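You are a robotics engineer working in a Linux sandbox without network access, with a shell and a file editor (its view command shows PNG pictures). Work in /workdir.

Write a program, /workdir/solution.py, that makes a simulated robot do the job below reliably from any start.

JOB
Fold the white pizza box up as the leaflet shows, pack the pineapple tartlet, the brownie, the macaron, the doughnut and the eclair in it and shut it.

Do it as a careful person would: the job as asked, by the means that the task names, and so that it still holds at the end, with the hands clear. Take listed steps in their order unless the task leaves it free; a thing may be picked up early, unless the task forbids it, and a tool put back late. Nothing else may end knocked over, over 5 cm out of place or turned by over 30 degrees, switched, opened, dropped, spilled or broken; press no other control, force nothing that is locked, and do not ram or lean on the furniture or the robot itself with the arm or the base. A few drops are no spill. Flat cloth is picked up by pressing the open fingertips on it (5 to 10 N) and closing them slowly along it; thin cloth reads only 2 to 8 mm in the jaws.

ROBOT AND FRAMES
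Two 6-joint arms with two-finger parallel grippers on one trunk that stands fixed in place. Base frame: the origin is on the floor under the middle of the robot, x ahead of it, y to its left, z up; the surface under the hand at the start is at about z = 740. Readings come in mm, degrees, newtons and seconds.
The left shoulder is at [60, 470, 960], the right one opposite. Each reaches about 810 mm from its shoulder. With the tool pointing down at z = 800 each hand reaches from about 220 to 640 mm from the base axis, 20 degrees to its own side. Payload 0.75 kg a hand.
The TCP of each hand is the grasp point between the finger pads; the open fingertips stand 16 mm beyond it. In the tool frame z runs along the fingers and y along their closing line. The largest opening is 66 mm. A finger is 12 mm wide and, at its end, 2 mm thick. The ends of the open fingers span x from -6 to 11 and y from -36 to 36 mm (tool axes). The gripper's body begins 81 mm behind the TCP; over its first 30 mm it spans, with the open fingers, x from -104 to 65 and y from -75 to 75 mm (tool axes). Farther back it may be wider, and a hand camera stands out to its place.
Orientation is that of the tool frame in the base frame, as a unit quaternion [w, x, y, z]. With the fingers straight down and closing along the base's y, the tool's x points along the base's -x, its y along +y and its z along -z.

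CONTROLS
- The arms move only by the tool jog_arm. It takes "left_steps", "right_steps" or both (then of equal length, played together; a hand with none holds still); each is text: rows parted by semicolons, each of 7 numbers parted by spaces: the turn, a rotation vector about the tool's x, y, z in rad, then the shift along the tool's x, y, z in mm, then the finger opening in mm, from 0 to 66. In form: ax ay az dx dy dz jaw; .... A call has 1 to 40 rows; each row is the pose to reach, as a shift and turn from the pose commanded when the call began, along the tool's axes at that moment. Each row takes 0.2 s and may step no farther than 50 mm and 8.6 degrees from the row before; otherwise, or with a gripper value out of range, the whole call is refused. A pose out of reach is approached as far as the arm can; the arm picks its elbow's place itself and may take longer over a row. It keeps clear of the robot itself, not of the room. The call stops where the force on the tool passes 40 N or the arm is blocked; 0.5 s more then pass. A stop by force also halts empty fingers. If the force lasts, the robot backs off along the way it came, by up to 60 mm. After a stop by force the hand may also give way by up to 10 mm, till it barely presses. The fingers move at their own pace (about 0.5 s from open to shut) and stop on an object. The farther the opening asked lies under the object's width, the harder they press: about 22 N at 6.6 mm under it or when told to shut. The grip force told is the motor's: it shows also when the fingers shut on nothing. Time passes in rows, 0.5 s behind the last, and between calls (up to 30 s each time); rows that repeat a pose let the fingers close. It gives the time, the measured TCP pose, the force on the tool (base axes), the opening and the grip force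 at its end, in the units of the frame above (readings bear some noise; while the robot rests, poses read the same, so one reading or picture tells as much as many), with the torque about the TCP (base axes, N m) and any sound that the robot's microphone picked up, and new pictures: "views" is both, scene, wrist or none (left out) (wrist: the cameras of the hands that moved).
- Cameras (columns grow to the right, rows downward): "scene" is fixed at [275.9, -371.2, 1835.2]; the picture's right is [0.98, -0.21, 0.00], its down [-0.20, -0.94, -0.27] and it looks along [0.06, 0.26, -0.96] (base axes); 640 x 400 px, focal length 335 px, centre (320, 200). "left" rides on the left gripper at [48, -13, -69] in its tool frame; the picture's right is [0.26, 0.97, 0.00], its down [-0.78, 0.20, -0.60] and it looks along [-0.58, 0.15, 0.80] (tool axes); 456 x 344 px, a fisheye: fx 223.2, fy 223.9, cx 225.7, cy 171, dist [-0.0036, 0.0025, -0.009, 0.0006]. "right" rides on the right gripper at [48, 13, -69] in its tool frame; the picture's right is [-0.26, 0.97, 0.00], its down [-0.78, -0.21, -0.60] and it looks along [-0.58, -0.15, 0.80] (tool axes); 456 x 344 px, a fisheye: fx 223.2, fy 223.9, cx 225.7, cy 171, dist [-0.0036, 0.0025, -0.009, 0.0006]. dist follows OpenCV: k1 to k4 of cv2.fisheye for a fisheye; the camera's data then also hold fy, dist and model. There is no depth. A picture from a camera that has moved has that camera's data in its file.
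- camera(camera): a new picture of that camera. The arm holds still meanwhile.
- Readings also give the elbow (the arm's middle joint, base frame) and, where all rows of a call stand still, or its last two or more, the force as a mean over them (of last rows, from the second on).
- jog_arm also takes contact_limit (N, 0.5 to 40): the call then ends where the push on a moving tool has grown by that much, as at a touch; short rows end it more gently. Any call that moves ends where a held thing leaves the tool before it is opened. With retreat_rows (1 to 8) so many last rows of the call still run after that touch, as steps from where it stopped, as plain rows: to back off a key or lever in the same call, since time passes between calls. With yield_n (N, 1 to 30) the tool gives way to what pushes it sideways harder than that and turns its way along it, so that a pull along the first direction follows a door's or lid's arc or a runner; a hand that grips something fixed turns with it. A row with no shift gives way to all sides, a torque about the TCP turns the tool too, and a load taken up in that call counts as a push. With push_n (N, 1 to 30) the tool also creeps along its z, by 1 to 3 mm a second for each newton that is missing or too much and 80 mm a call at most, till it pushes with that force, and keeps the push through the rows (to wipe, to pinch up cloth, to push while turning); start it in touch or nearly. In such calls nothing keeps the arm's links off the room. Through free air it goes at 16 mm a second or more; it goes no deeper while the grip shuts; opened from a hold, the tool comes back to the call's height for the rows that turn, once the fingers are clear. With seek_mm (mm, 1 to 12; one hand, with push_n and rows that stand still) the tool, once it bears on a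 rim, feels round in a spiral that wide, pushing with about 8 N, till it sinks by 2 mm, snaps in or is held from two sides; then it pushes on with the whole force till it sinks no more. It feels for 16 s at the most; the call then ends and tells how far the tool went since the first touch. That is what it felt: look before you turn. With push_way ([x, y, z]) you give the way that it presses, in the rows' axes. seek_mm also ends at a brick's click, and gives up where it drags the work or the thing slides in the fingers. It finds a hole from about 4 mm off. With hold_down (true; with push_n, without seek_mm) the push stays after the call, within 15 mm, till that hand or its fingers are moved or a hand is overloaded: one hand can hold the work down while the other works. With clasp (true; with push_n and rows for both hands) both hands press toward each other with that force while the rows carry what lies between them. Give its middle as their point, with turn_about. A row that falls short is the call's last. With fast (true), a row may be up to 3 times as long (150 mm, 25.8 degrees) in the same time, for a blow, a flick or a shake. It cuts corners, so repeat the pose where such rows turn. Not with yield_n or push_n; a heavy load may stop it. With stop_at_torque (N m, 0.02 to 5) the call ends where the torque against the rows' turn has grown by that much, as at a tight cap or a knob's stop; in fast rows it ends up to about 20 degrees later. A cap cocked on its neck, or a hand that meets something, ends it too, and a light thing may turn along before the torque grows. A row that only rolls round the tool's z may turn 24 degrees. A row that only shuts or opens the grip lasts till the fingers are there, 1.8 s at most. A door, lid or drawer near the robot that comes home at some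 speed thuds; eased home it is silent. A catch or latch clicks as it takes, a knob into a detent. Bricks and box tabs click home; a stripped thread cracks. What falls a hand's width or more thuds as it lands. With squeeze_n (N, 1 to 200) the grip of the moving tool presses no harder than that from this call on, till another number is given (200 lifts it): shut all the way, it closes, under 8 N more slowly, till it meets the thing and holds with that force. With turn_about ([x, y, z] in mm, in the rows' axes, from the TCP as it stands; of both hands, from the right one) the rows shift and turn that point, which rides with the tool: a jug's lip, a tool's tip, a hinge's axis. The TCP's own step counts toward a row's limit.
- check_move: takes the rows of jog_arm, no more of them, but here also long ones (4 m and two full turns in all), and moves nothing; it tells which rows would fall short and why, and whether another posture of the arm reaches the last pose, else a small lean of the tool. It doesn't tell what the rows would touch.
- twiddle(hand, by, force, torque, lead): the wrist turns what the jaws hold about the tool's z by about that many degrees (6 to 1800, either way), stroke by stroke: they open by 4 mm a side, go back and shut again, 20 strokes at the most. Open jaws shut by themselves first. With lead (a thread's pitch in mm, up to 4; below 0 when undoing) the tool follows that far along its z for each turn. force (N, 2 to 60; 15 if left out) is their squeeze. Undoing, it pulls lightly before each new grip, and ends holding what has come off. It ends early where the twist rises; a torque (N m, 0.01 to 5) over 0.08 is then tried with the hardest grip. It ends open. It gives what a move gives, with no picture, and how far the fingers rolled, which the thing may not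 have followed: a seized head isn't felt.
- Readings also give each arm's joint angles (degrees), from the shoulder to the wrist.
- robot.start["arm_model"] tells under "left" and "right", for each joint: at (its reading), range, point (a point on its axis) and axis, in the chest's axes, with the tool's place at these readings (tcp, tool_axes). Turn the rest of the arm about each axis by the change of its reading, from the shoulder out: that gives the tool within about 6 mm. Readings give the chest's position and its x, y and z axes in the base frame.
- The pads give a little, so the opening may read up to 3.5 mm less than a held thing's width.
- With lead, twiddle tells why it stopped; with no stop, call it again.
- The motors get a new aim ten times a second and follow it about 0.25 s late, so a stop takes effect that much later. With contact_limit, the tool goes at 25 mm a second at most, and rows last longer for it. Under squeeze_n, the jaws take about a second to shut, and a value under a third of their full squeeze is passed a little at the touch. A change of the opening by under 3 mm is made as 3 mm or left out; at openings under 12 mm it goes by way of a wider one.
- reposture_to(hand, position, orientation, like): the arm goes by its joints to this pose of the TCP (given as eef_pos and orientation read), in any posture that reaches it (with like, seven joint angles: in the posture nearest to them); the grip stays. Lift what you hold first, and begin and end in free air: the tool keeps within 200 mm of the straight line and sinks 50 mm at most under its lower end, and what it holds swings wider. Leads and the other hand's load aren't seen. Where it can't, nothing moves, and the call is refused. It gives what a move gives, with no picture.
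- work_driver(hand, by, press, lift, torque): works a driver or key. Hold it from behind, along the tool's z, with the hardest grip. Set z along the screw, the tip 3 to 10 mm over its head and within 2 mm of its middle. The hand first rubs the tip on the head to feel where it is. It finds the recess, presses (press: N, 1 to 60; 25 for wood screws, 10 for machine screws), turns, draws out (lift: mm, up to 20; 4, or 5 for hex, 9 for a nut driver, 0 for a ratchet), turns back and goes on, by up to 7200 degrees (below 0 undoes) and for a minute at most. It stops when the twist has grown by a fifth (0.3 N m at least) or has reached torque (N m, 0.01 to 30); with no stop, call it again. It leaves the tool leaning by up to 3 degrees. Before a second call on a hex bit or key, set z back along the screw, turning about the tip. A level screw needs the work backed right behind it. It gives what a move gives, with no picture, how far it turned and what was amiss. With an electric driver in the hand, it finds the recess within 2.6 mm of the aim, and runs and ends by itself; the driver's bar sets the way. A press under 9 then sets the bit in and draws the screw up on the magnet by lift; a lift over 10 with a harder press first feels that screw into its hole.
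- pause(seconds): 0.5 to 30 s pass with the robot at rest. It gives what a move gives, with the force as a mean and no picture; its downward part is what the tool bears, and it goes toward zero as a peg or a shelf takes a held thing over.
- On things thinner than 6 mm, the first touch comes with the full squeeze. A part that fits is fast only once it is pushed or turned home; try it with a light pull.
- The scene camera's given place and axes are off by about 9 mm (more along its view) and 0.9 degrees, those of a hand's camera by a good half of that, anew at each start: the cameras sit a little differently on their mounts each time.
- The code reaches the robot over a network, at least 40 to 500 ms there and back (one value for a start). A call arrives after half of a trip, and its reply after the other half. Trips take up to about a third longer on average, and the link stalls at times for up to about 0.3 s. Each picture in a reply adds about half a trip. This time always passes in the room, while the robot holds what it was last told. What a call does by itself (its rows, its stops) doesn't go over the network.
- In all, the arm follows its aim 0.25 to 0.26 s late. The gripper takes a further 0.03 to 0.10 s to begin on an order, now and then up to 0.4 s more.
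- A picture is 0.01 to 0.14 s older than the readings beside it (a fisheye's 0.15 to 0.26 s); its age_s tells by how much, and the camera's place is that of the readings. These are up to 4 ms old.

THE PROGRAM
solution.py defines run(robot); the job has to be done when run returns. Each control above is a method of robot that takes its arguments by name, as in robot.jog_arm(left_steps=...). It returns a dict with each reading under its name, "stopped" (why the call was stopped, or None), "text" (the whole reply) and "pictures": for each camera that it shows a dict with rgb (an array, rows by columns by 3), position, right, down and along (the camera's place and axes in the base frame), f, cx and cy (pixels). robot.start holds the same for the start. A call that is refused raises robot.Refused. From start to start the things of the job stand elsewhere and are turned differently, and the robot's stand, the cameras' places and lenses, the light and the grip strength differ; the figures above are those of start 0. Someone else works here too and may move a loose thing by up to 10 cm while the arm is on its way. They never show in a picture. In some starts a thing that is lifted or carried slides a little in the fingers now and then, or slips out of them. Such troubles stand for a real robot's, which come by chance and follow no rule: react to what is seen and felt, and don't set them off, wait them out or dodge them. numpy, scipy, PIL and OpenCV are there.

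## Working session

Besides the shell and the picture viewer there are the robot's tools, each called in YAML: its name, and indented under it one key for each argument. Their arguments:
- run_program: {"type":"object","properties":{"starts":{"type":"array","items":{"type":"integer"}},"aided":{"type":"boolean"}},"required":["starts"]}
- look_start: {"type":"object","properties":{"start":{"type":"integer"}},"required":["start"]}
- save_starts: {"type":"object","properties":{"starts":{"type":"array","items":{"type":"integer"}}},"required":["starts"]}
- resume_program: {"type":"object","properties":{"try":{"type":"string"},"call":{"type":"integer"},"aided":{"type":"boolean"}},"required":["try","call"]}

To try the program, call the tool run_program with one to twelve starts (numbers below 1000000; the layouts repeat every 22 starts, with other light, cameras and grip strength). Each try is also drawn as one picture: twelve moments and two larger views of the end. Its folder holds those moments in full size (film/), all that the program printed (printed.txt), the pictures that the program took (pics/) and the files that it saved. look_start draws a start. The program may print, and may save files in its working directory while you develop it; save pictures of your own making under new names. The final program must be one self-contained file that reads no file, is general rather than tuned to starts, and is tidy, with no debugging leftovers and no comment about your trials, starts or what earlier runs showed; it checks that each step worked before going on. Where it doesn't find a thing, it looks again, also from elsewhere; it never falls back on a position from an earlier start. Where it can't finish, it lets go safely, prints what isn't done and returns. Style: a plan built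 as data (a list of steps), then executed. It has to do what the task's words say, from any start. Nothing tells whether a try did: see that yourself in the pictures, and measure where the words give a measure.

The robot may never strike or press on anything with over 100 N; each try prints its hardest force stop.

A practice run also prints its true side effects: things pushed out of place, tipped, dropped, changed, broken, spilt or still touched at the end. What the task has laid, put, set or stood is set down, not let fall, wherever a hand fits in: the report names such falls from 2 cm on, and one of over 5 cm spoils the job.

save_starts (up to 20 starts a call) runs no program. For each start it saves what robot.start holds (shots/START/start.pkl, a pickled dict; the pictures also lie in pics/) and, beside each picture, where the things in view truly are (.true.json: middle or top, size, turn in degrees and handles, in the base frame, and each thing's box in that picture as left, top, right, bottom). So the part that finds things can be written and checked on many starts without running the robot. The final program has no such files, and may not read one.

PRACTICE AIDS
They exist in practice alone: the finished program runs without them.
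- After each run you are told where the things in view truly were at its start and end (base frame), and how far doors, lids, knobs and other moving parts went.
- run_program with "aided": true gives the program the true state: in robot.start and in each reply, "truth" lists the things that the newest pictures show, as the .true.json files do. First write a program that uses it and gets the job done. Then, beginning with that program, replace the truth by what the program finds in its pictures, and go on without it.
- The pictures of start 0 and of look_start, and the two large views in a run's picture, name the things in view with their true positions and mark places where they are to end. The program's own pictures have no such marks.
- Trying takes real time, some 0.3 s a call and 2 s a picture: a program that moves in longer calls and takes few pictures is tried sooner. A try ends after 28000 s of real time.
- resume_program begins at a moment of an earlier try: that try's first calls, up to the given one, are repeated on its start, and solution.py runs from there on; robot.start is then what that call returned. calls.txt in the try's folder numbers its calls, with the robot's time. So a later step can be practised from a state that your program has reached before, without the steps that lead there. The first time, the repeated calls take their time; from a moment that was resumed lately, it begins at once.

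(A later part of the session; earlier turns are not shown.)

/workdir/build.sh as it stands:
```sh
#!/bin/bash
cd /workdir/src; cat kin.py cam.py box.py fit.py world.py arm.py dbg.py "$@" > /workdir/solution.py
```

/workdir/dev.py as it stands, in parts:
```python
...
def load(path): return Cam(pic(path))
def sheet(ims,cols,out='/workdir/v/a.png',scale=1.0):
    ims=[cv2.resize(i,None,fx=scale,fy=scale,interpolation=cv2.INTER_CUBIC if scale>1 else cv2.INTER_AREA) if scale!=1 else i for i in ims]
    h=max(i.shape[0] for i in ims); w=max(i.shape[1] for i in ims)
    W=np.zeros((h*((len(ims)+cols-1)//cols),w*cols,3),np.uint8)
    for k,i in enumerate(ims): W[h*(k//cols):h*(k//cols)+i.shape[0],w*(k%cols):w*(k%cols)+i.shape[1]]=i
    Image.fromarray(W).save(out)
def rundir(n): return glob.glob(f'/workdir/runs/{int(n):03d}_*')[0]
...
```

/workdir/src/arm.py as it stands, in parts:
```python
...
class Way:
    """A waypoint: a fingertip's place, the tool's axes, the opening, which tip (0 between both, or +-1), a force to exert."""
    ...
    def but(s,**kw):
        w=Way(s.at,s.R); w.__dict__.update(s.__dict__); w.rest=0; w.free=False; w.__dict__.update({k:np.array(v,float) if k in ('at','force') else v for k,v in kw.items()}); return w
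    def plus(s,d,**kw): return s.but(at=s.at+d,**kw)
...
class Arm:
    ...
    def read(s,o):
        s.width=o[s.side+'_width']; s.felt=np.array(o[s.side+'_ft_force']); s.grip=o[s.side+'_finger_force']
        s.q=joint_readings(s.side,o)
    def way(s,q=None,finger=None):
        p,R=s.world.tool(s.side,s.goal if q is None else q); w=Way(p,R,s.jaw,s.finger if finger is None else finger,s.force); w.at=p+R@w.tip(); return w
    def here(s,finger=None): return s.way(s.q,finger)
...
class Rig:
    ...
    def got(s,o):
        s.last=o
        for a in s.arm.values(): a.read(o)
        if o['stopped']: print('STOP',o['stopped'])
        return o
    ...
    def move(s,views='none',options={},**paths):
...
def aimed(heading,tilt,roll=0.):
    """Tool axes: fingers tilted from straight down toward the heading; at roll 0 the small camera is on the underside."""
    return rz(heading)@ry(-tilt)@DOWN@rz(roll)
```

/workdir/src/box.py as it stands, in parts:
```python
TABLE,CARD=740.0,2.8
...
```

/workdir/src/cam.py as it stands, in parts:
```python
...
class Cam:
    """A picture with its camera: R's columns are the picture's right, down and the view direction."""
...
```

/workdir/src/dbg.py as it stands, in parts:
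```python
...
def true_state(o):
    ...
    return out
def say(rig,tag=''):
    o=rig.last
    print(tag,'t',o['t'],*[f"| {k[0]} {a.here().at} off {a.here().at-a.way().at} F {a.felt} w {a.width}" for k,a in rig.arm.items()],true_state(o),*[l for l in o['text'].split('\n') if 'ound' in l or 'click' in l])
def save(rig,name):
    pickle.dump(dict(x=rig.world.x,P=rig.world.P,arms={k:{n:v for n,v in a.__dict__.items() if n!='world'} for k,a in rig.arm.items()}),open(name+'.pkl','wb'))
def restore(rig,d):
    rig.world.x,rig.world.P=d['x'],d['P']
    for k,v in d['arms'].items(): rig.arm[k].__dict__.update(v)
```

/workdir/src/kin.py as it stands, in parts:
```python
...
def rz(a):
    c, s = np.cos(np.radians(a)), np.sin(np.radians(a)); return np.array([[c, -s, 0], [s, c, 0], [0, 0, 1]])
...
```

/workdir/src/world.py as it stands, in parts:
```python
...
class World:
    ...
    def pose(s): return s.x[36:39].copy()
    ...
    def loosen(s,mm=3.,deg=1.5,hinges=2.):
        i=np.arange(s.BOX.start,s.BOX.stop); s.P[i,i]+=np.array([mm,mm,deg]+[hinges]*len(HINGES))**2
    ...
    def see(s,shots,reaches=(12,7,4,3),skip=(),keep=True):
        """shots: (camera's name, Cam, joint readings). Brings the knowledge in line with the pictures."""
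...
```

View /workdir/v/a.png

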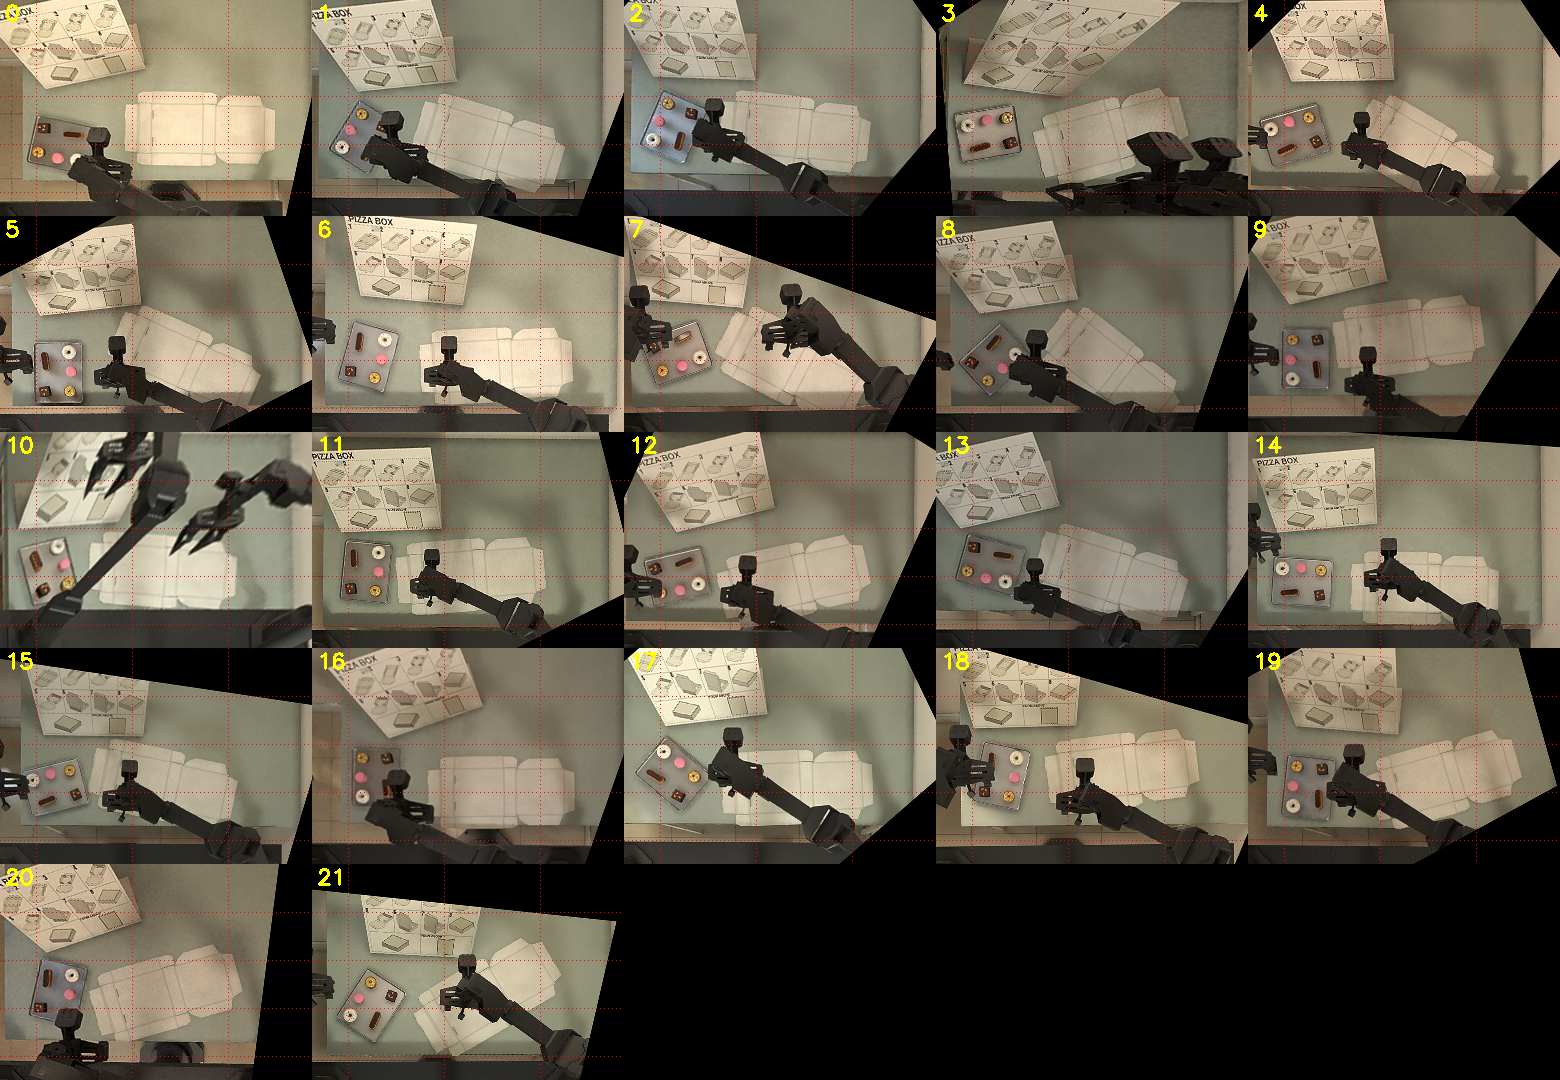

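```bash
cd /workdir
cat >> src/dbg.py <<'E'
def resumed(robot,path):
    rig=Rig(robot); restore(rig,pickle.load(open(path,'rb'))); rig.got(robot.start); return rig
E
cat > src/e4.py <<'E'
def run(robot):
    rig=resumed(robot,'/workdir/runs/006_start10/s1.pkl'); W=rig.world; L,R=rig.arm['left'],rig.arm['right']
    yaw=W.pose[2]; Rb=rz(yaw); c=np.r_[W.pose[:2],TABLE]; B=lambda u,v,z:c+Rb@[u,v,z]
    hold=Way(B(0,-70,3),aimed(50,20,0),66)
    w=Way(B(-162,60,0),aimed(yaw,20,0),0)
    rig.move(right=[hold.plus([0,0,30],free=True),hold.but(speed=40),hold.but(force=(0,0,-8),rest=2)],left=[w.plus([0,0,60],free=True),w.plus([0,0,20])]); say(rig,'hold')
    rig.move(left=[w.plus([0,0,5],speed=40,rest=2)],views='wrist'); say(rig,'above')
    rig.move(left=[w.but(speed=30),w.but(force=(0,0,-1.5),rest=2)]); say(rig,'down')
    w=w.but(at=B(-154,60,0),force=Rb@[3,0,-.5],speed=30,rest=2)
    rig.move(left=[w],views='wrist'); say(rig,'push')
    for a in (10,25,50,80):
        s,k=np.sin(np.radians(a)),np.cos(np.radians(a))
        rig.move(left=[w.but(at=B(-101.6-52*k,60,52*s-(0 if a<20 else 6)),force=Rb@[2 if a<20 else 0,0,0],rest=1)],views='wrist'); say(rig,a)
    save(rig,'s2')
E
./build.sh e4.py
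```

```text
(no output)
```

resume_program:
  try: "006_start10"
  call: 5
  aided: true

```text
start 10: the program ran to its end; ended at 30 s after 8 calls; force stops 0; side effects: sweets box is still touched; picture: runs/007_start10/film.png
truly, at the start (base frame, mm): white pizza box middle [426.0, -47.0, 741.0], turned 176.0 degrees; pineapple tartlet middle [353.0, 271.0, 756.0], turned -76.0 degrees; white pizza box inside top [426.0, -49.0, 743.0], turned 176.0 degrees; brownie middle [329.0, 370.0, 755.0], turned -64.0 degrees; macaron middle [433.0, 284.0, 756.0], turned -76.0 degrees; doughnut middle [508.0, 310.0, 754.0], turned -76.0 degrees; eclair middle [449.0, 397.0, 755.0], turned -68.0 degrees; white pizza box right side middle [299.0, -37.0, 741.0], turned to 0.0 degrees (shut 90.0, open 0.0); white pizza box right front ear middle [310.0, 95.0, 741.0], turned to -0.0 degrees (shut 90.0, open 0.0); white pizza box front wall middle [436.0, 85.0, 741.0], turned to -0.0 degrees (shut 90.0, open 0.0); white pizza box wall top middle [439.0, 113.0, 741.0], turned to -0.0 degrees (shut 90.0, open 0.0); white pizza box right back ear middle [289.0, -169.0, 741.0], turned to 0.0 degrees (shut 90.0, open 0.0); white pizza box inner wall middle [441.0, 142.0, 741.0], turned to 0.0 degrees (shut 90.0, open 0.0); baking tray middle [417.0, 338.0, 746.0], turned -76.0 degrees; white pizza box back wall middle [416.0, -179.0, 741.0], turned to -0.0 degrees (shut 90.0, open 0.0); white pizza box left side middle [553.0, -57.0, 741.0], turned to 0.0 degrees (shut 90.0, open 0.0)
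truly, at the end (base frame, mm): white pizza box middle [430.0, -48.0, 741.0], turned 175.0 degrees; pineapple tartlet middle [353.0, 271.0, 756.0], turned -76.0 degrees; white pizza box inside top [430.0, -50.0, 743.0], turned 175.0 degrees; brownie middle [329.0, 370.0, 755.0], turned -64.0 degrees; macaron middle [433.0, 284.0, 756.0], turned -76.0 degrees; doughnut middle [508.0, 310.0, 754.0], turned -76.0 degrees; eclair middle [449.0, 397.0, 755.0], turned -68.0 degrees; white pizza box back wall middle [417.0, -180.0, 741.0], turned to 0.0 degrees (shut 90.0, open 0.0); white pizza box right side middle [303.0, -36.0, 741.0], turned to 0.0 degrees (shut 90.0, open 0.0); white pizza box right front ear middle [316.0, 96.0, 742.0], turned to 0.0 degrees (shut 90.0, open 0.0); white pizza box right back ear middle [291.0, -168.0, 742.0], turned to 0.1 degrees (shut 90.0, open 0.0); white pizza box left back ear middle [544.0, -191.0, 742.0], turned to 0.0 degrees (shut 90.0, open 0.0); white pizza box front wall middle [442.0, 83.0, 742.0], turned to 0.1 degrees (shut 90.0, open 0.0); white pizza box left side middle [556.0, -60.0, 742.0], turned to 0.0 degrees (shut 90.0, open 0.0); white pizza box wall top middle [445.0, 112.0, 742.0], turned to -0.0 degrees (shut 90.0, open 0.0); white pizza box inner wall middle [448.0, 140.0, 742.0], turned to -0.0 degrees (shut 90.0, open 0.0)
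truly, parts that move: white pizza box right side turns from 90 (shut) to 0 (open) degrees: 0 at the start, 0 to 0 on the way, 0 at the end; white pizza box right front ear turns from 90 (shut) to 0 (open) degrees: -0 at the start, -0 to -0 on the way, 0 at the end; white pizza box front wall turns from 90 (shut) to 0 (open) degrees: -0 at the start, -0 to 0.1 on the way, 0.1 at the end; white pizza box wall top turns from 90 (shut) to 0 (open) degrees: -0 at the start, -0 to -0 on the way, -0 at the end; white pizza box right back ear turns from 90 (shut) to 0 (open) degrees: 0 at the start, 0 to 0.1 on the way, 0.1 at the end; white pizza box inner wall turns from 90 (shut) to 0 (open) degrees: 0 at the start, 0 to 0 on the way, -0 at the end; white pizza box back wall turns from 90 (shut) to 0 (open) degrees: -0 at the start, -0 to -0 on the way, 0 at the end; white pizza box left side turns from 90 (shut) to 0 (open) degrees: 0 at the start, 0 to 0 on the way, 0 at the end
-1.8  3.5] w 0.0 | r [ 422.3 -121.4  745.1] off [-3.3 -1.2  2.1] F [-2.5 -1.6 12.7] w 65.8 {'pose': [427.0, -47.0, 741.0, -4.0, 0], 'back': 0.0, 'sideN': 0.0, 'fearN': -0.0, 'bearN': 0.0, 'bearF': 0.0, 'sideF': 0.0, 'front': -0.0, 'lid': -0.0, 'top': -0.0}
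above t 20.8 | l [275.1  21.6 747.7] off [ 0.1 -1.2  2.7] F [-1.9  6.   4.6] w 0.0 | r [ 422.3 -121.4  745.1] off [-3.3 -1.2  2.1] F [-2.4 -2.6 13. ] w 65.8 {'pose': [427.0, -47.0, 741.0, -4.0, 0], 'back': 0.0, 'sideN': 0.0, 'fearN': -0.0, 'bearN': 0.0, 'bearF': 0.0, 'sideF': 0.0, 'front': -0.0, 'lid': -0.0, 'inner': -0.0}
down t 22.3 | l [273.4  22.8 741.1] off [-1.6 -0.1  1.1] F [ 2.6 -6.4  5.2] w 0.0 | r [ 422.3 -121.3  745. ] off [-3.3 -1.1  2. ] F [-3.7 -0.9 12.5] w 65.8 {'pose': [427.0, -47.0, 741.0, -4.0, 0], 'back': 0.0, 'sideN': 0.0, 'fearN': -0.0, 'bearN': 0.0, 'bearF': 0.0, 'sideF': 0.0, 'front': -0.0, 'lid': -0.0, 'inner': -0.0}
push t 23.7 | l [292.8  26.5 743.4] off [9.8 4.4 3.4] F [-9.3  9.2  5. ] w 0.0 | r [ 423.8 -122.6  744.9] off [-1.8 -2.4  1.9] F [-1.3 -2.9 13.4] w 65.8 {'pose': [430.0, -48.0, 741.0, -5.0, 0], 'back': 0.0, 'sideN': -0.0, 'fearN': 0.0, 'bearN': 0.1, 'bearF': 0.0, 'sideF': 0.0, 'front': 0.0, 'lid': -0.0, 'inner': -0.0}
10 t 24.9 | l [297.3  24.3 753.9] off [13.1  2.2  4.8] F [ 0.1  1.6 -6.1] w 0.0 | r [ 423.9 -122.6  744.9] off [-1.7 -2.4  1.9] F [-2.5 -2.1 16.3] w 66.1 {'pose': [430.0, -48.0, 741.0, -5.0, 0], 'back': 0.0, 'sideN': 0.0, 'fearN': 0.0, 'bearN': 0.1, 'bearF': 0.0, 'sideF': 0.0, 'front': 0.1, 'top': -0.0, 'lid': -0.0}
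25 t 26.2 | l [288.7  20.1 759. ] off [ 0.4 -1.7  3. ] F [ 0.7  0.8 -7.2] w 0.0 | r [ 423.8 -122.6  744.9] off [-1.8 -2.5  1.9] F [-1.2 -2.4 15.4] w 66.1 {'pose': [430.0, -48.0, 741.0, -5.0, 0], 'back': 0.0, 'sideN': 0.0, 'fearN': 0.0, 'bearN': 0.1, 'bearF': 0.0, 'sideF': 0.0, 'front': 0.1, 'lid': -0.0, 'top': -0.0}
50 t 27.9 | l [302.   19.1 776.5] off [ 0.1 -1.5  2.7] F [-1.1  2.  -6. ] w 0.0 | r [ 423.8 -122.6  744.9] off [-1.8 -2.5  1.9] F [-1.9 -2.  14.7] w 66.1 {'pose': [430.0, -48.0, 741.0, -5.0, 0], 'back': 0.0, 'sideN': 0.0, 'fearN': 0.0, 'bearN': 0.1, 'bearF': 0.0, 'sideF': 0.0, 'front': 0.1, 'top': -0.0, 'lid': -0.0}
80 t 29.7 | l [325.4  18.5 784.7] off [-0.8 -0.1 -0.5] F [-5.4 11.9  2.1] w 0.0 | r [ 423.8 -122.6  744.9] off [-1.8 -2.5  1.9] F [-0.7 -1.2 14. ] w 66.1 {'pose': [430.0, -48.0, 741.0, -5.0, 0], 'back': 0.0, 'sideN': 0.0, 'fearN': 0.0, 'bearN': 0.1, 'bearF': 0.0, 'front': 0.1, 'sideF': 0.0, 'top': -0.0, 'inner': -0.0}
```

```bash
cd /workdir; ls runs/007_start10/pics/*.png; cat runs/007_start10/calls.txt; cat >> dev.py <<'E'
def show(run,sel=None,cols=3,scale=1.0,crop=None,pat='*'):
    fs=sorted(glob.glob(rundir(run)+f'/pics/{pat}.png')); fs=[f for f in fs if not os.path.basename(f).startswith('000')]
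    if sel is not None: fs=[fs[i] for i in sel] if not isinstance(sel,slice) else fs[sel]
    ims=[]
    for f in fs:
        im=np.array(Image.open(f).convert('RGB'))
        if crop: im=im[crop[1]:crop[3],crop[0]:crop[2]]
        im=cv2.resize(im,None,fx=scale,fy=scale,interpolation=cv2.INTER_CUBIC); cv2.putText(im,os.path.basename(f)[:-4],(4,16),0,.55,(255,255,0),2); ims.append(im)
    sheet(ims,cols)
E
python3 -c "
from dev import *
show(7,slice(0,3),3,1.1)"
```

```text
runs/007_start10/pics/006_left.png
runs/007_start10/pics/006_right.png
runs/007_start10/pics/009_left.png
runs/007_start10/pics/012_left.png
runs/007_start10/pics/013_left.png
runs/007_start10/pics/014_left.png
runs/007_start10/pics/016_left.png
runs/007_start10/pics/017_left.png
1 0.8 s reposture_to
2 1.6 s reposture_to
3 5.7 s jog_arm
4 10.0 s jog_arm
5 15.5 s jog_arm
6 19.4 s jog_arm
7 20.8 s jog_arm
8 22.3 s jog_arm
9 23.7 s jog_arm
10 24.9 s jog_arm
11 26.2 s jog_arm
12 27.9 s jog_arm
13 29.7 s jog_arm
```

View /workdir/v/a.png

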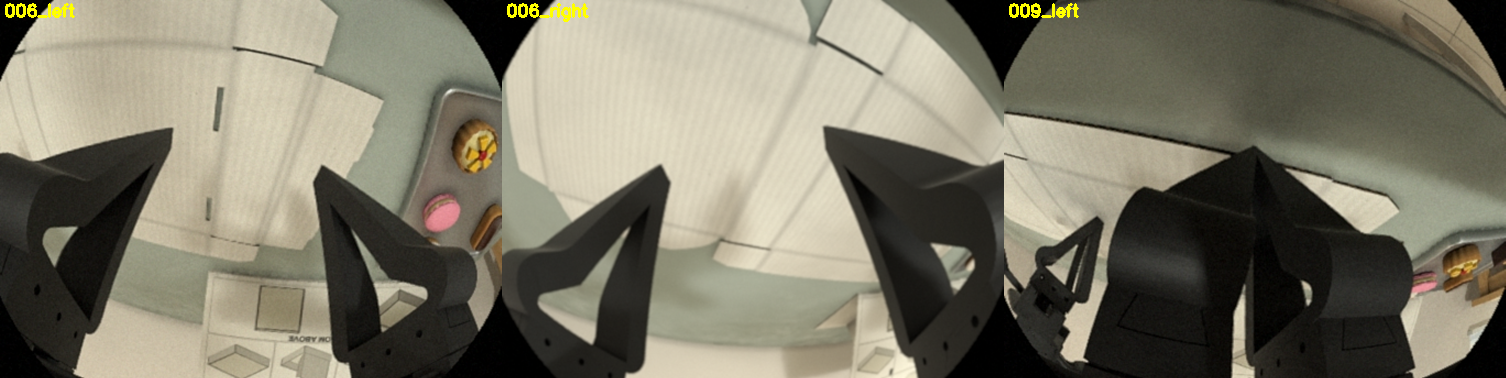

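```bash
cd /workdir && python3 - <<'E'
s=open('/workdir/src/dbg.py').read()
a=s.index('def say('); b=s.index('def save(')
s=s[:a]+'''def say(rig,tag='',arms='lr',frame=None):
    o=rig.last; T=true_state(o); f=frame or (lambda p:p)
    T=' '.join(f'{k}={v}' for k,v in T.items() if k=='pose' or abs(v)>1.5)
    print(tag,'t',o['t'],*[f"| {k[0]} {f(a.here().at)} off {f(a.here().at)-f(a.way().at)} Fz {a.felt[2]} w {a.width}" for k,a in rig.arm.items() if k[0] in arms],T,*[l for l in o['text'].split('\\n') if 'sound' in l.lower() or 'click' in l or 'heard' in l])
'''+s[b:]
open('/workdir/src/dbg.py','w').write(s)
E
cat > src/e4.py <<'E'
def run(robot):
    rig=resumed(robot,'/workdir/runs/006_start10/s1.pkl'); W=rig.world; L,R=rig.arm['left'],rig.arm['right']
    B=lambda u,v,z:np.r_[W.pose[:2],TABLE]+rz(W.pose[2])@[u,v,z]
    inv=lambda p:rz(-W.pose[2])@(p-np.r_[W.pose[:2],TABLE])
    hold=Way(B(0,-70,3),aimed(50,20,0),66)
    rig.move(right=[hold.plus([0,0,30],free=True),hold.but(speed=40),hold.but(force=(0,0,-10),rest=2)]); say(rig,'hold','r',inv)
    for tilt in (40,):
        yaw=W.pose[2]; Rb=rz(yaw)
        Rw=aimed(yaw,tilt,90); f=-np.sign(Rw[2,1])
        w=Way(B(-160,60,0),Rw,66,f)
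        o=rig.move(left=[w.plus([0,0,60],free=True),w.plus([0,0,15],rest=2)],views='wrist')
        W.loosen(); cams,ms=W.see([('left',Cam(o['pictures']['left']),L.q)]); print(W.pose,ms[0]['weight'].sum()); say(rig,'above','l',inv)
        w=Way(B(-158,60,0),Rw,66,f)
        rig.move(left=[w.but(speed=30),w.but(force=(0,0,-3),rest=2)]); say(rig,'down','l',inv)
        for k,F in enumerate((2,4,5)):
            w=w.but(at=B(-153,60,0),force=Rb@[F,0,-3],speed=30,rest=2)
            rig.move(left=[w],views='wrist'); say(rig,f'push {F}','l',inv)
        for a in (10,25,50):
            s,k=np.sin(np.radians(a)),np.cos(np.radians(a))
            rig.move(left=[w.but(at=B(-101.6-49*k,60,49*s-2),force=Rb@[2 if a<20 else 0,0,0],rest=1)],views='wrist'); say(rig,a,'l',inv)
    save(rig,'s2')
E
./build.sh e4.py
```

```text
(no output)
```

resume_program:
  try: "006_start10"
  call: 5
  aided: true

```text
start 10: the program ran to its end; ended at 33 s after 9 calls; force stops 0; side effects: sweets box is still touched; picture: runs/008_start10/film.png
truly, at the start (base frame, mm): white pizza box middle [426.0, -47.0, 741.0], turned 176.0 degrees; pineapple tartlet middle [353.0, 271.0, 756.0], turned -76.0 degrees; white pizza box inside top [426.0, -49.0, 743.0], turned 176.0 degrees; brownie middle [329.0, 370.0, 755.0], turned -64.0 degrees; macaron middle [433.0, 284.0, 756.0], turned -76.0 degrees; doughnut middle [508.0, 310.0, 754.0], turned -76.0 degrees; eclair middle [449.0, 397.0, 755.0], turned -68.0 degrees; white pizza box right side middle [299.0, -37.0, 741.0], turned to 0.0 degrees (shut 90.0, open 0.0); white pizza box right front ear middle [310.0, 95.0, 741.0], turned to -0.0 degrees (shut 90.0, open 0.0); white pizza box front wall middle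 [436.0, 85.0, 741.0], turned to -0.0 degrees (shut 90.0, open 0.0); white pizza box wall top middle [439.0, 113.0, 741.0], turned to -0.0 degrees (shut 90.0, open 0.0); white pizza box right back ear middle [289.0, -169.0, 741.0], turned to 0.0 degrees (shut 90.0, open 0.0); white pizza box inner wall middle [441.0, 142.0, 741.0], turned to 0.0 degrees (shut 90.0, open 0.0); baking tray middle [417.0, 338.0, 746.0], turned -76.0 degrees; white pizza box back wall middle [416.0, -179.0, 741.0], turned to -0.0 degrees (shut 90.0, open 0.0); white pizza box left side middle [553.0, -57.0, 741.0], turned to 0.0 degrees (shut 90.0, open 0.0)
truly, at the end (base frame, mm): white pizza box middle [427.0, -47.0, 741.0], turned 176.0 degrees; pineapple tartlet middle [353.0, 271.0, 756.0], turned -76.0 degrees; white pizza box inside top [427.0, -48.0, 743.0], turned 176.0 degrees; brownie middle [329.0, 370.0, 755.0], turned -64.0 degrees; macaron middle [433.0, 284.0, 756.0], turned -76.0 degrees; doughnut middle [508.0, 310.0, 754.0], turned -76.0 degrees; eclair middle [449.0, 397.0, 755.0], turned -68.0 degrees; white pizza box back wall middle [417.0, -178.0, 741.0], turned to 0.0 degrees (shut 90.0, open 0.0); white pizza box right side middle [300.0, -37.0, 741.0], turned to 0.0 degrees (shut 90.0, open 0.0); white pizza box right back ear middle [290.0, -168.0, 741.0], turned to 0.0 degrees (shut 90.0, open 0.0); white pizza box right front ear middle [311.0, 95.0, 742.0], turned to -0.0 degrees (shut 90.0, open 0.0); white pizza box left back ear middle [544.0, -188.0, 741.0], turned to 0.0 degrees (shut 90.0, open 0.0); white pizza box left side middle [554.0, -56.0, 741.0], turned to 0.0 degrees (shut 90.0, open 0.0); white pizza box front wall middle [437.0, 85.0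, 742.0], turned to -0.0 degrees (shut 90.0, open 0.0); white pizza box lid middle [407.0, -305.0, 741.0], turned to -0.0 degrees (shut 90.0, open 0.0); white pizza box wall top middle [439.0, 114.0, 742.0], turned to -0.0 degrees (shut 90.0, open 0.0)
truly, parts that move: white pizza box right side turns from 90 (shut) to 0 (open) degrees: 0 at the start, 0 to 0 on the way, 0 at the end; white pizza box right front ear turns from 90 (shut) to 0 (open) degrees: -0 at the start, -0 to -0 on the way, -0 at the end; white pizza box front wall turns from 90 (shut) to 0 (open) degrees: -0 at the start, -0 to -0 on the way, -0 at the end; white pizza box wall top turns from 90 (shut) to 0 (open) degrees: -0 at the start, -0 to -0 on the way, -0 at the end; white pizza box right back ear turns from 90 (shut) to 0 (open) degrees: 0 at the start, 0 to 0 on the way, 0 at the end; white pizza box inner wall turns from 90 (shut) to 0 (open) degrees: 0 at the start, 0 to 0 on the way, -0 at the end; white pizza box back wall turns from 90 (shut) to 0 (open) degrees: -0 at the start, -0 to -0 on the way, 0 at the end; white pizza box left side turns from 90 (shut) to 0 (open) degrees: 0 at the start, 0 to 0 on the way, 0 at the end
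hold t 19.6 | r [ -1.9 -72.8   5.1] off [-1.9 -2.8  2.1] Fz 14.9 w 65.8 pose=[427.0, -47.0, 741.0, -4.0, 0]
[431.1 -52.3  -4.5] 95.82923999901988
above t 23.4 | l [-162.2   60.1   44.4] off [-2.3 -0.4 27.6] Fz 5.0 w 65.1 pose=[427.0, -47.0, 741.0, -4.0, 0]
down t 24.6 | l [-158.5   62.7   39.1] off [-0.5  2.7 39.1] Fz 7.8 w 65.1 pose=[427.0, -47.0, 741.0, -4.0, 0]
push 2 t 25.8 | l [-140.7   65.    41.1] off [12.3  5.  41.1] Fz 3.7 w 65.1 pose=[427.0, -47.0, 741.0, -4.0, 0]
push 4 t 27.0 | l [-130.1   66.6   47.7] off [22.9  6.6 47.7] Fz -7.8 w 65.1 pose=[427.0, -47.0, 741.0, -4.0, 0]
push 5 t 28.3 | l [-123.9   68.    51. ] off [29.1  8.  51. ] Fz -5.2 w 65.1 pose=[427.0, -47.0, 741.0, -4.0, 0]
10 t 29.7 | l [-133.4   58.5   58.7] off [16.5 -1.5 52.2] Fz -5.9 w 65.1 pose=[427.0, -47.0, 741.0, -4.0, 0]
25 t 31.2 | l [-143.3   53.7   65.5] off [ 2.7 -6.3 46.8] Fz -7.2 w 65.1 pose=[427.0, -47.0, 741.0, -4.0, 0]
50 t 32.8 | l [-131.8   55.7   82.1] off [ 1.3 -4.3 46.6] Fz -7.0 w 65.1 pose=[427.0, -47.0, 741.0, -4.0, 0]
```

```bash
cd /workdir && ls && cat build.sh && wc -l src/*.py && cat src/arm.py
```

```text
build.sh
dev.py
pics
runs
shots
solution.py
src
start0
v
#!/bin/bash
cd /workdir/src; cat kin.py cam.py box.py fit.py world.py arm.py dbg.py "$@" > /workdir/solution.py
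   93 src/arm.py
   41 src/arm0.py
   29 src/box.py
   25 src/cam.py
   23 src/dbg.py
   42 src/e1.py
   31 src/e2.py
   17 src/e3.py
   21 src/e4.py
  119 src/fit.py
   53 src/kin.py
   68 src/world.py
  562 total
STIFF=np.array([.75,4.6,4.,.17,.65,.18])
def gravity2(side,q):
    p,R,pts,ax=fk(side,q,True)
    ms=[(0.8,pts[1]+(pts[2]-pts[1])*.68),(0.79,pts[2]+(pts[3]-pts[2])*.37),(0.42,pts[3]-(pts[3]-pts[2])*.17),(0.115,pts[3]+R[:,2]*47),(0.75,pts[3]+R[:,2]*110)]
    return sum(ax[1]@np.cross((c-pts[1])/1000,[0,0,-9.81*m]) for m,c in ms)
def play(side,q):
    g=gravity2(side,q)
    return np.array([0,.13+.16*g,.17,0,.08,0]),np.array([.13,.67+.06*g,.37,.14,.22,.17])
class Trouble(Exception): pass
class Way:
    """A waypoint: a fingertip's place, the tool's axes, the opening, which tip (0 between both, or +-1), a force to exert."""
    def __init__(s,at,R,jaw=0.,finger=0,force=(0,0,0),speed=120.,rest=0,free=False):
        s.at=np.array(at,float); s.R=R; s.jaw=jaw; s.finger=finger; s.force=np.array(force,float); s.speed=speed; s.rest=rest; s.free=free
    def but(s,**kw):
        w=Way(s.at,s.R); w.__dict__.update(s.__dict__); w.rest=0; w.free=False; w.__dict__.update({k:np.array(v,float) if k in ('at','force') else v for k,v in kw.items()}); return w
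    def plus(s,d,**kw): return s.but(at=s.at+d,**kw)
    def tip(s): return np.array([3.,s.finger*(s.jaw/2+.5),15.6])
    def tcp(s): return s.at-s.R@s.tip()
def blend(a,b,t):
    mix=lambda u,v:u+(v-u)*t
    return Way(mix(a.at,b.at),a.R@rotmat(rotvec(a.R.T@b.R)*t),mix(a.jaw,b.jaw),mix(a.finger,b.finger),mix(a.force,b.force))
class Arm:
    def __init__(s,side,world,o):
        s.side=side; s.world=world; s.read(o); s.cmd=s.q.copy(); s.aim=s.q.copy(); s.goal=s.q.copy(); s.dir=np.zeros(6); s.jaw=s.width; s.force=np.zeros(3); s.finger=0
    def read(s,o):
        s.width=o[s.side+'_width']; s.felt=np.array(o[s.side+'_ft_force']); s.grip=o[s.side+'_finger_force']
        s.q=joint_readings(s.side,o)
    def way(s,q=None,finger=None):
        p,R=s.world.tool(s.side,s.goal if q is None else q); w=Way(p,R,s.jaw,s.finger if finger is None else finger,s.force); w.at=p+R@w.tip(); return w
    def here(s,finger=None): return s.way(s.q,finger)
    def joints(s,w,near=None):
        q=s.world.solve(s.side,w.tcp(),w.R,near)
        if q is None or q[2]<27 or np.any(q<LIM[:,0]+2) or np.any(q>LIM[:,1]-2): raise Trouble(f'{s.side} hand cannot reach {np.round(w.at)} {q}')
        return q
    def leg(s,a,qa,b,n):
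        """n steps from a to b as (joints, joints with the force's share, opening)."""
        out=[]; q=qa; qb=s.joints(b) if b.free else None
        for k in range(1,n+1):
            w=blend(a,b,k/n); q=qa+(qb-qa)*k/n if b.free else s.joints(w,q)
            p,R=fk(s.side,q); wrench=np.r_[w.force/1000,np.cross(R@w.tip(),w.force)/1000]
            out.append((q,q+jac(s.side,q).T@wrench/STIFF,w.jaw))
        return out
    def count(s,a,qa,b):
        n=max(np.linalg.norm(b.at-a.at)/(b.speed*.2),np.degrees(np.linalg.norm(rotvec(a.R.T@b.R)))/6.5,np.linalg.norm(b.force-a.force)/2,abs(b.jaw-a.jaw)/25,1)
        n=int(np.ceil(n))
        while True:
            poses=[fk(s.side,q) for q in [qa]+[x[0] for x in s.leg(a,qa,b,n)]]
            worst=max(max(np.linalg.norm(p1-p0)/26,np.degrees(np.linalg.norm(rotvec(R0.T@R1)))/6.6) for (p0,R0),(p1,R1) in zip(poses,poses[1:]))
            if worst<=1: return n
            n=int(np.ceil(n*worst))
    def rows(s,steps):
        p0,R0=fk(s.side,s.cmd); out=[]; pl,Rl=p0,R0
        for goal,aim,jaw in steps:
            d=aim-s.aim; s.dir=np.where(np.abs(d)>0.02,np.sign(d),s.dir); s.aim,s.goal,s.jaw=aim,goal,jaw
            middle,half=play(s.side,goal); want=aim-middle+half*s.dir; p,R=fk(s.side,want)
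            over=max(np.linalg.norm(p-pl)/48,np.degrees(np.linalg.norm(rotvec(Rl.T@R)))/8.3,1)
            s.cmd=s.cmd+(want-s.cmd)/over; pl,Rl=fk(s.side,s.cmd)
            out.append([*rotvec(R0.T@Rl),*(R0.T@(pl-p0)),min(max(jaw,0),66)])
        return '; '.join(' '.join('%.5f'%x for x in r) for r in out)
class Rig:
    def __init__(s,robot):
        s.robot=robot; s.world=World(); s.last=robot.start; s.arm={k:Arm(k,s.world,robot.start) for k in ('left','right')}
    def got(s,o):
        s.last=o
        for a in s.arm.values(): a.read(o)
        if o['stopped']: print('STOP',o['stopped'])
        return o
    def sync(s,side):
        a=s.arm[side]; p,R=fk(side,a.q); s.got(s.robot.reposture_to(hand=side,position=[float(x) for x in p],orientation=matq(R)))
        a.cmd=ik(side,p,R,a.q); a.aim=a.q.copy(); a.goal=a.q.copy()
    def move(s,views='none',options={},**paths):
        paths={k:v if isinstance(v,list) else [v] for k,v in paths.items()}
        steps={k:[] for k in paths}; now={k:(s.arm[k].way(),s.arm[k].goal) for k in paths}
        for i in range(max(map(len,paths.values()))):
            nxt={k:v[i] if i<len(v) and v[i] is not None else now[k][0].but() for k,v in paths.items()}
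            n=max(s.arm[k].count(*now[k],nxt[k]) for k in paths); rest=max(w.rest for w in nxt.values())
            for k in paths:
                leg=s.arm[k].leg(*now[k],nxt[k],n); steps[k]+=leg+leg[-1:]*rest; now[k]=(nxt[k],leg[-1][0])
        total=len(steps[k])
        for k in paths: s.arm[k].force=now[k][0].force; s.arm[k].finger=now[k][0].finger
        for i in range(0,total,40):
            rows={k+'_steps':s.arm[k].rows(v[i:i+40]) for k,v in steps.items()}
            o=s.got(s.robot.jog_arm(views=views if i+40>=total else 'none',**rows,**options))
        return o
    def shots(s,*names):
        out=[]
        for n in names:
            o=s.robot.camera(camera=n); out.append((n,Cam(o['pictures'][n]),s.arm[n].q.copy() if n in s.arm else None))
            if 'truth' in o: s.truth=o['truth']
        return out
def aimed(heading,tilt,roll=0.):
    """Tool axes: fingers tilted from straight down toward the heading; at roll 0 the small camera is on the underside."""
    return rz(heading)@ry(-tilt)@DOWN@rz(roll)
```

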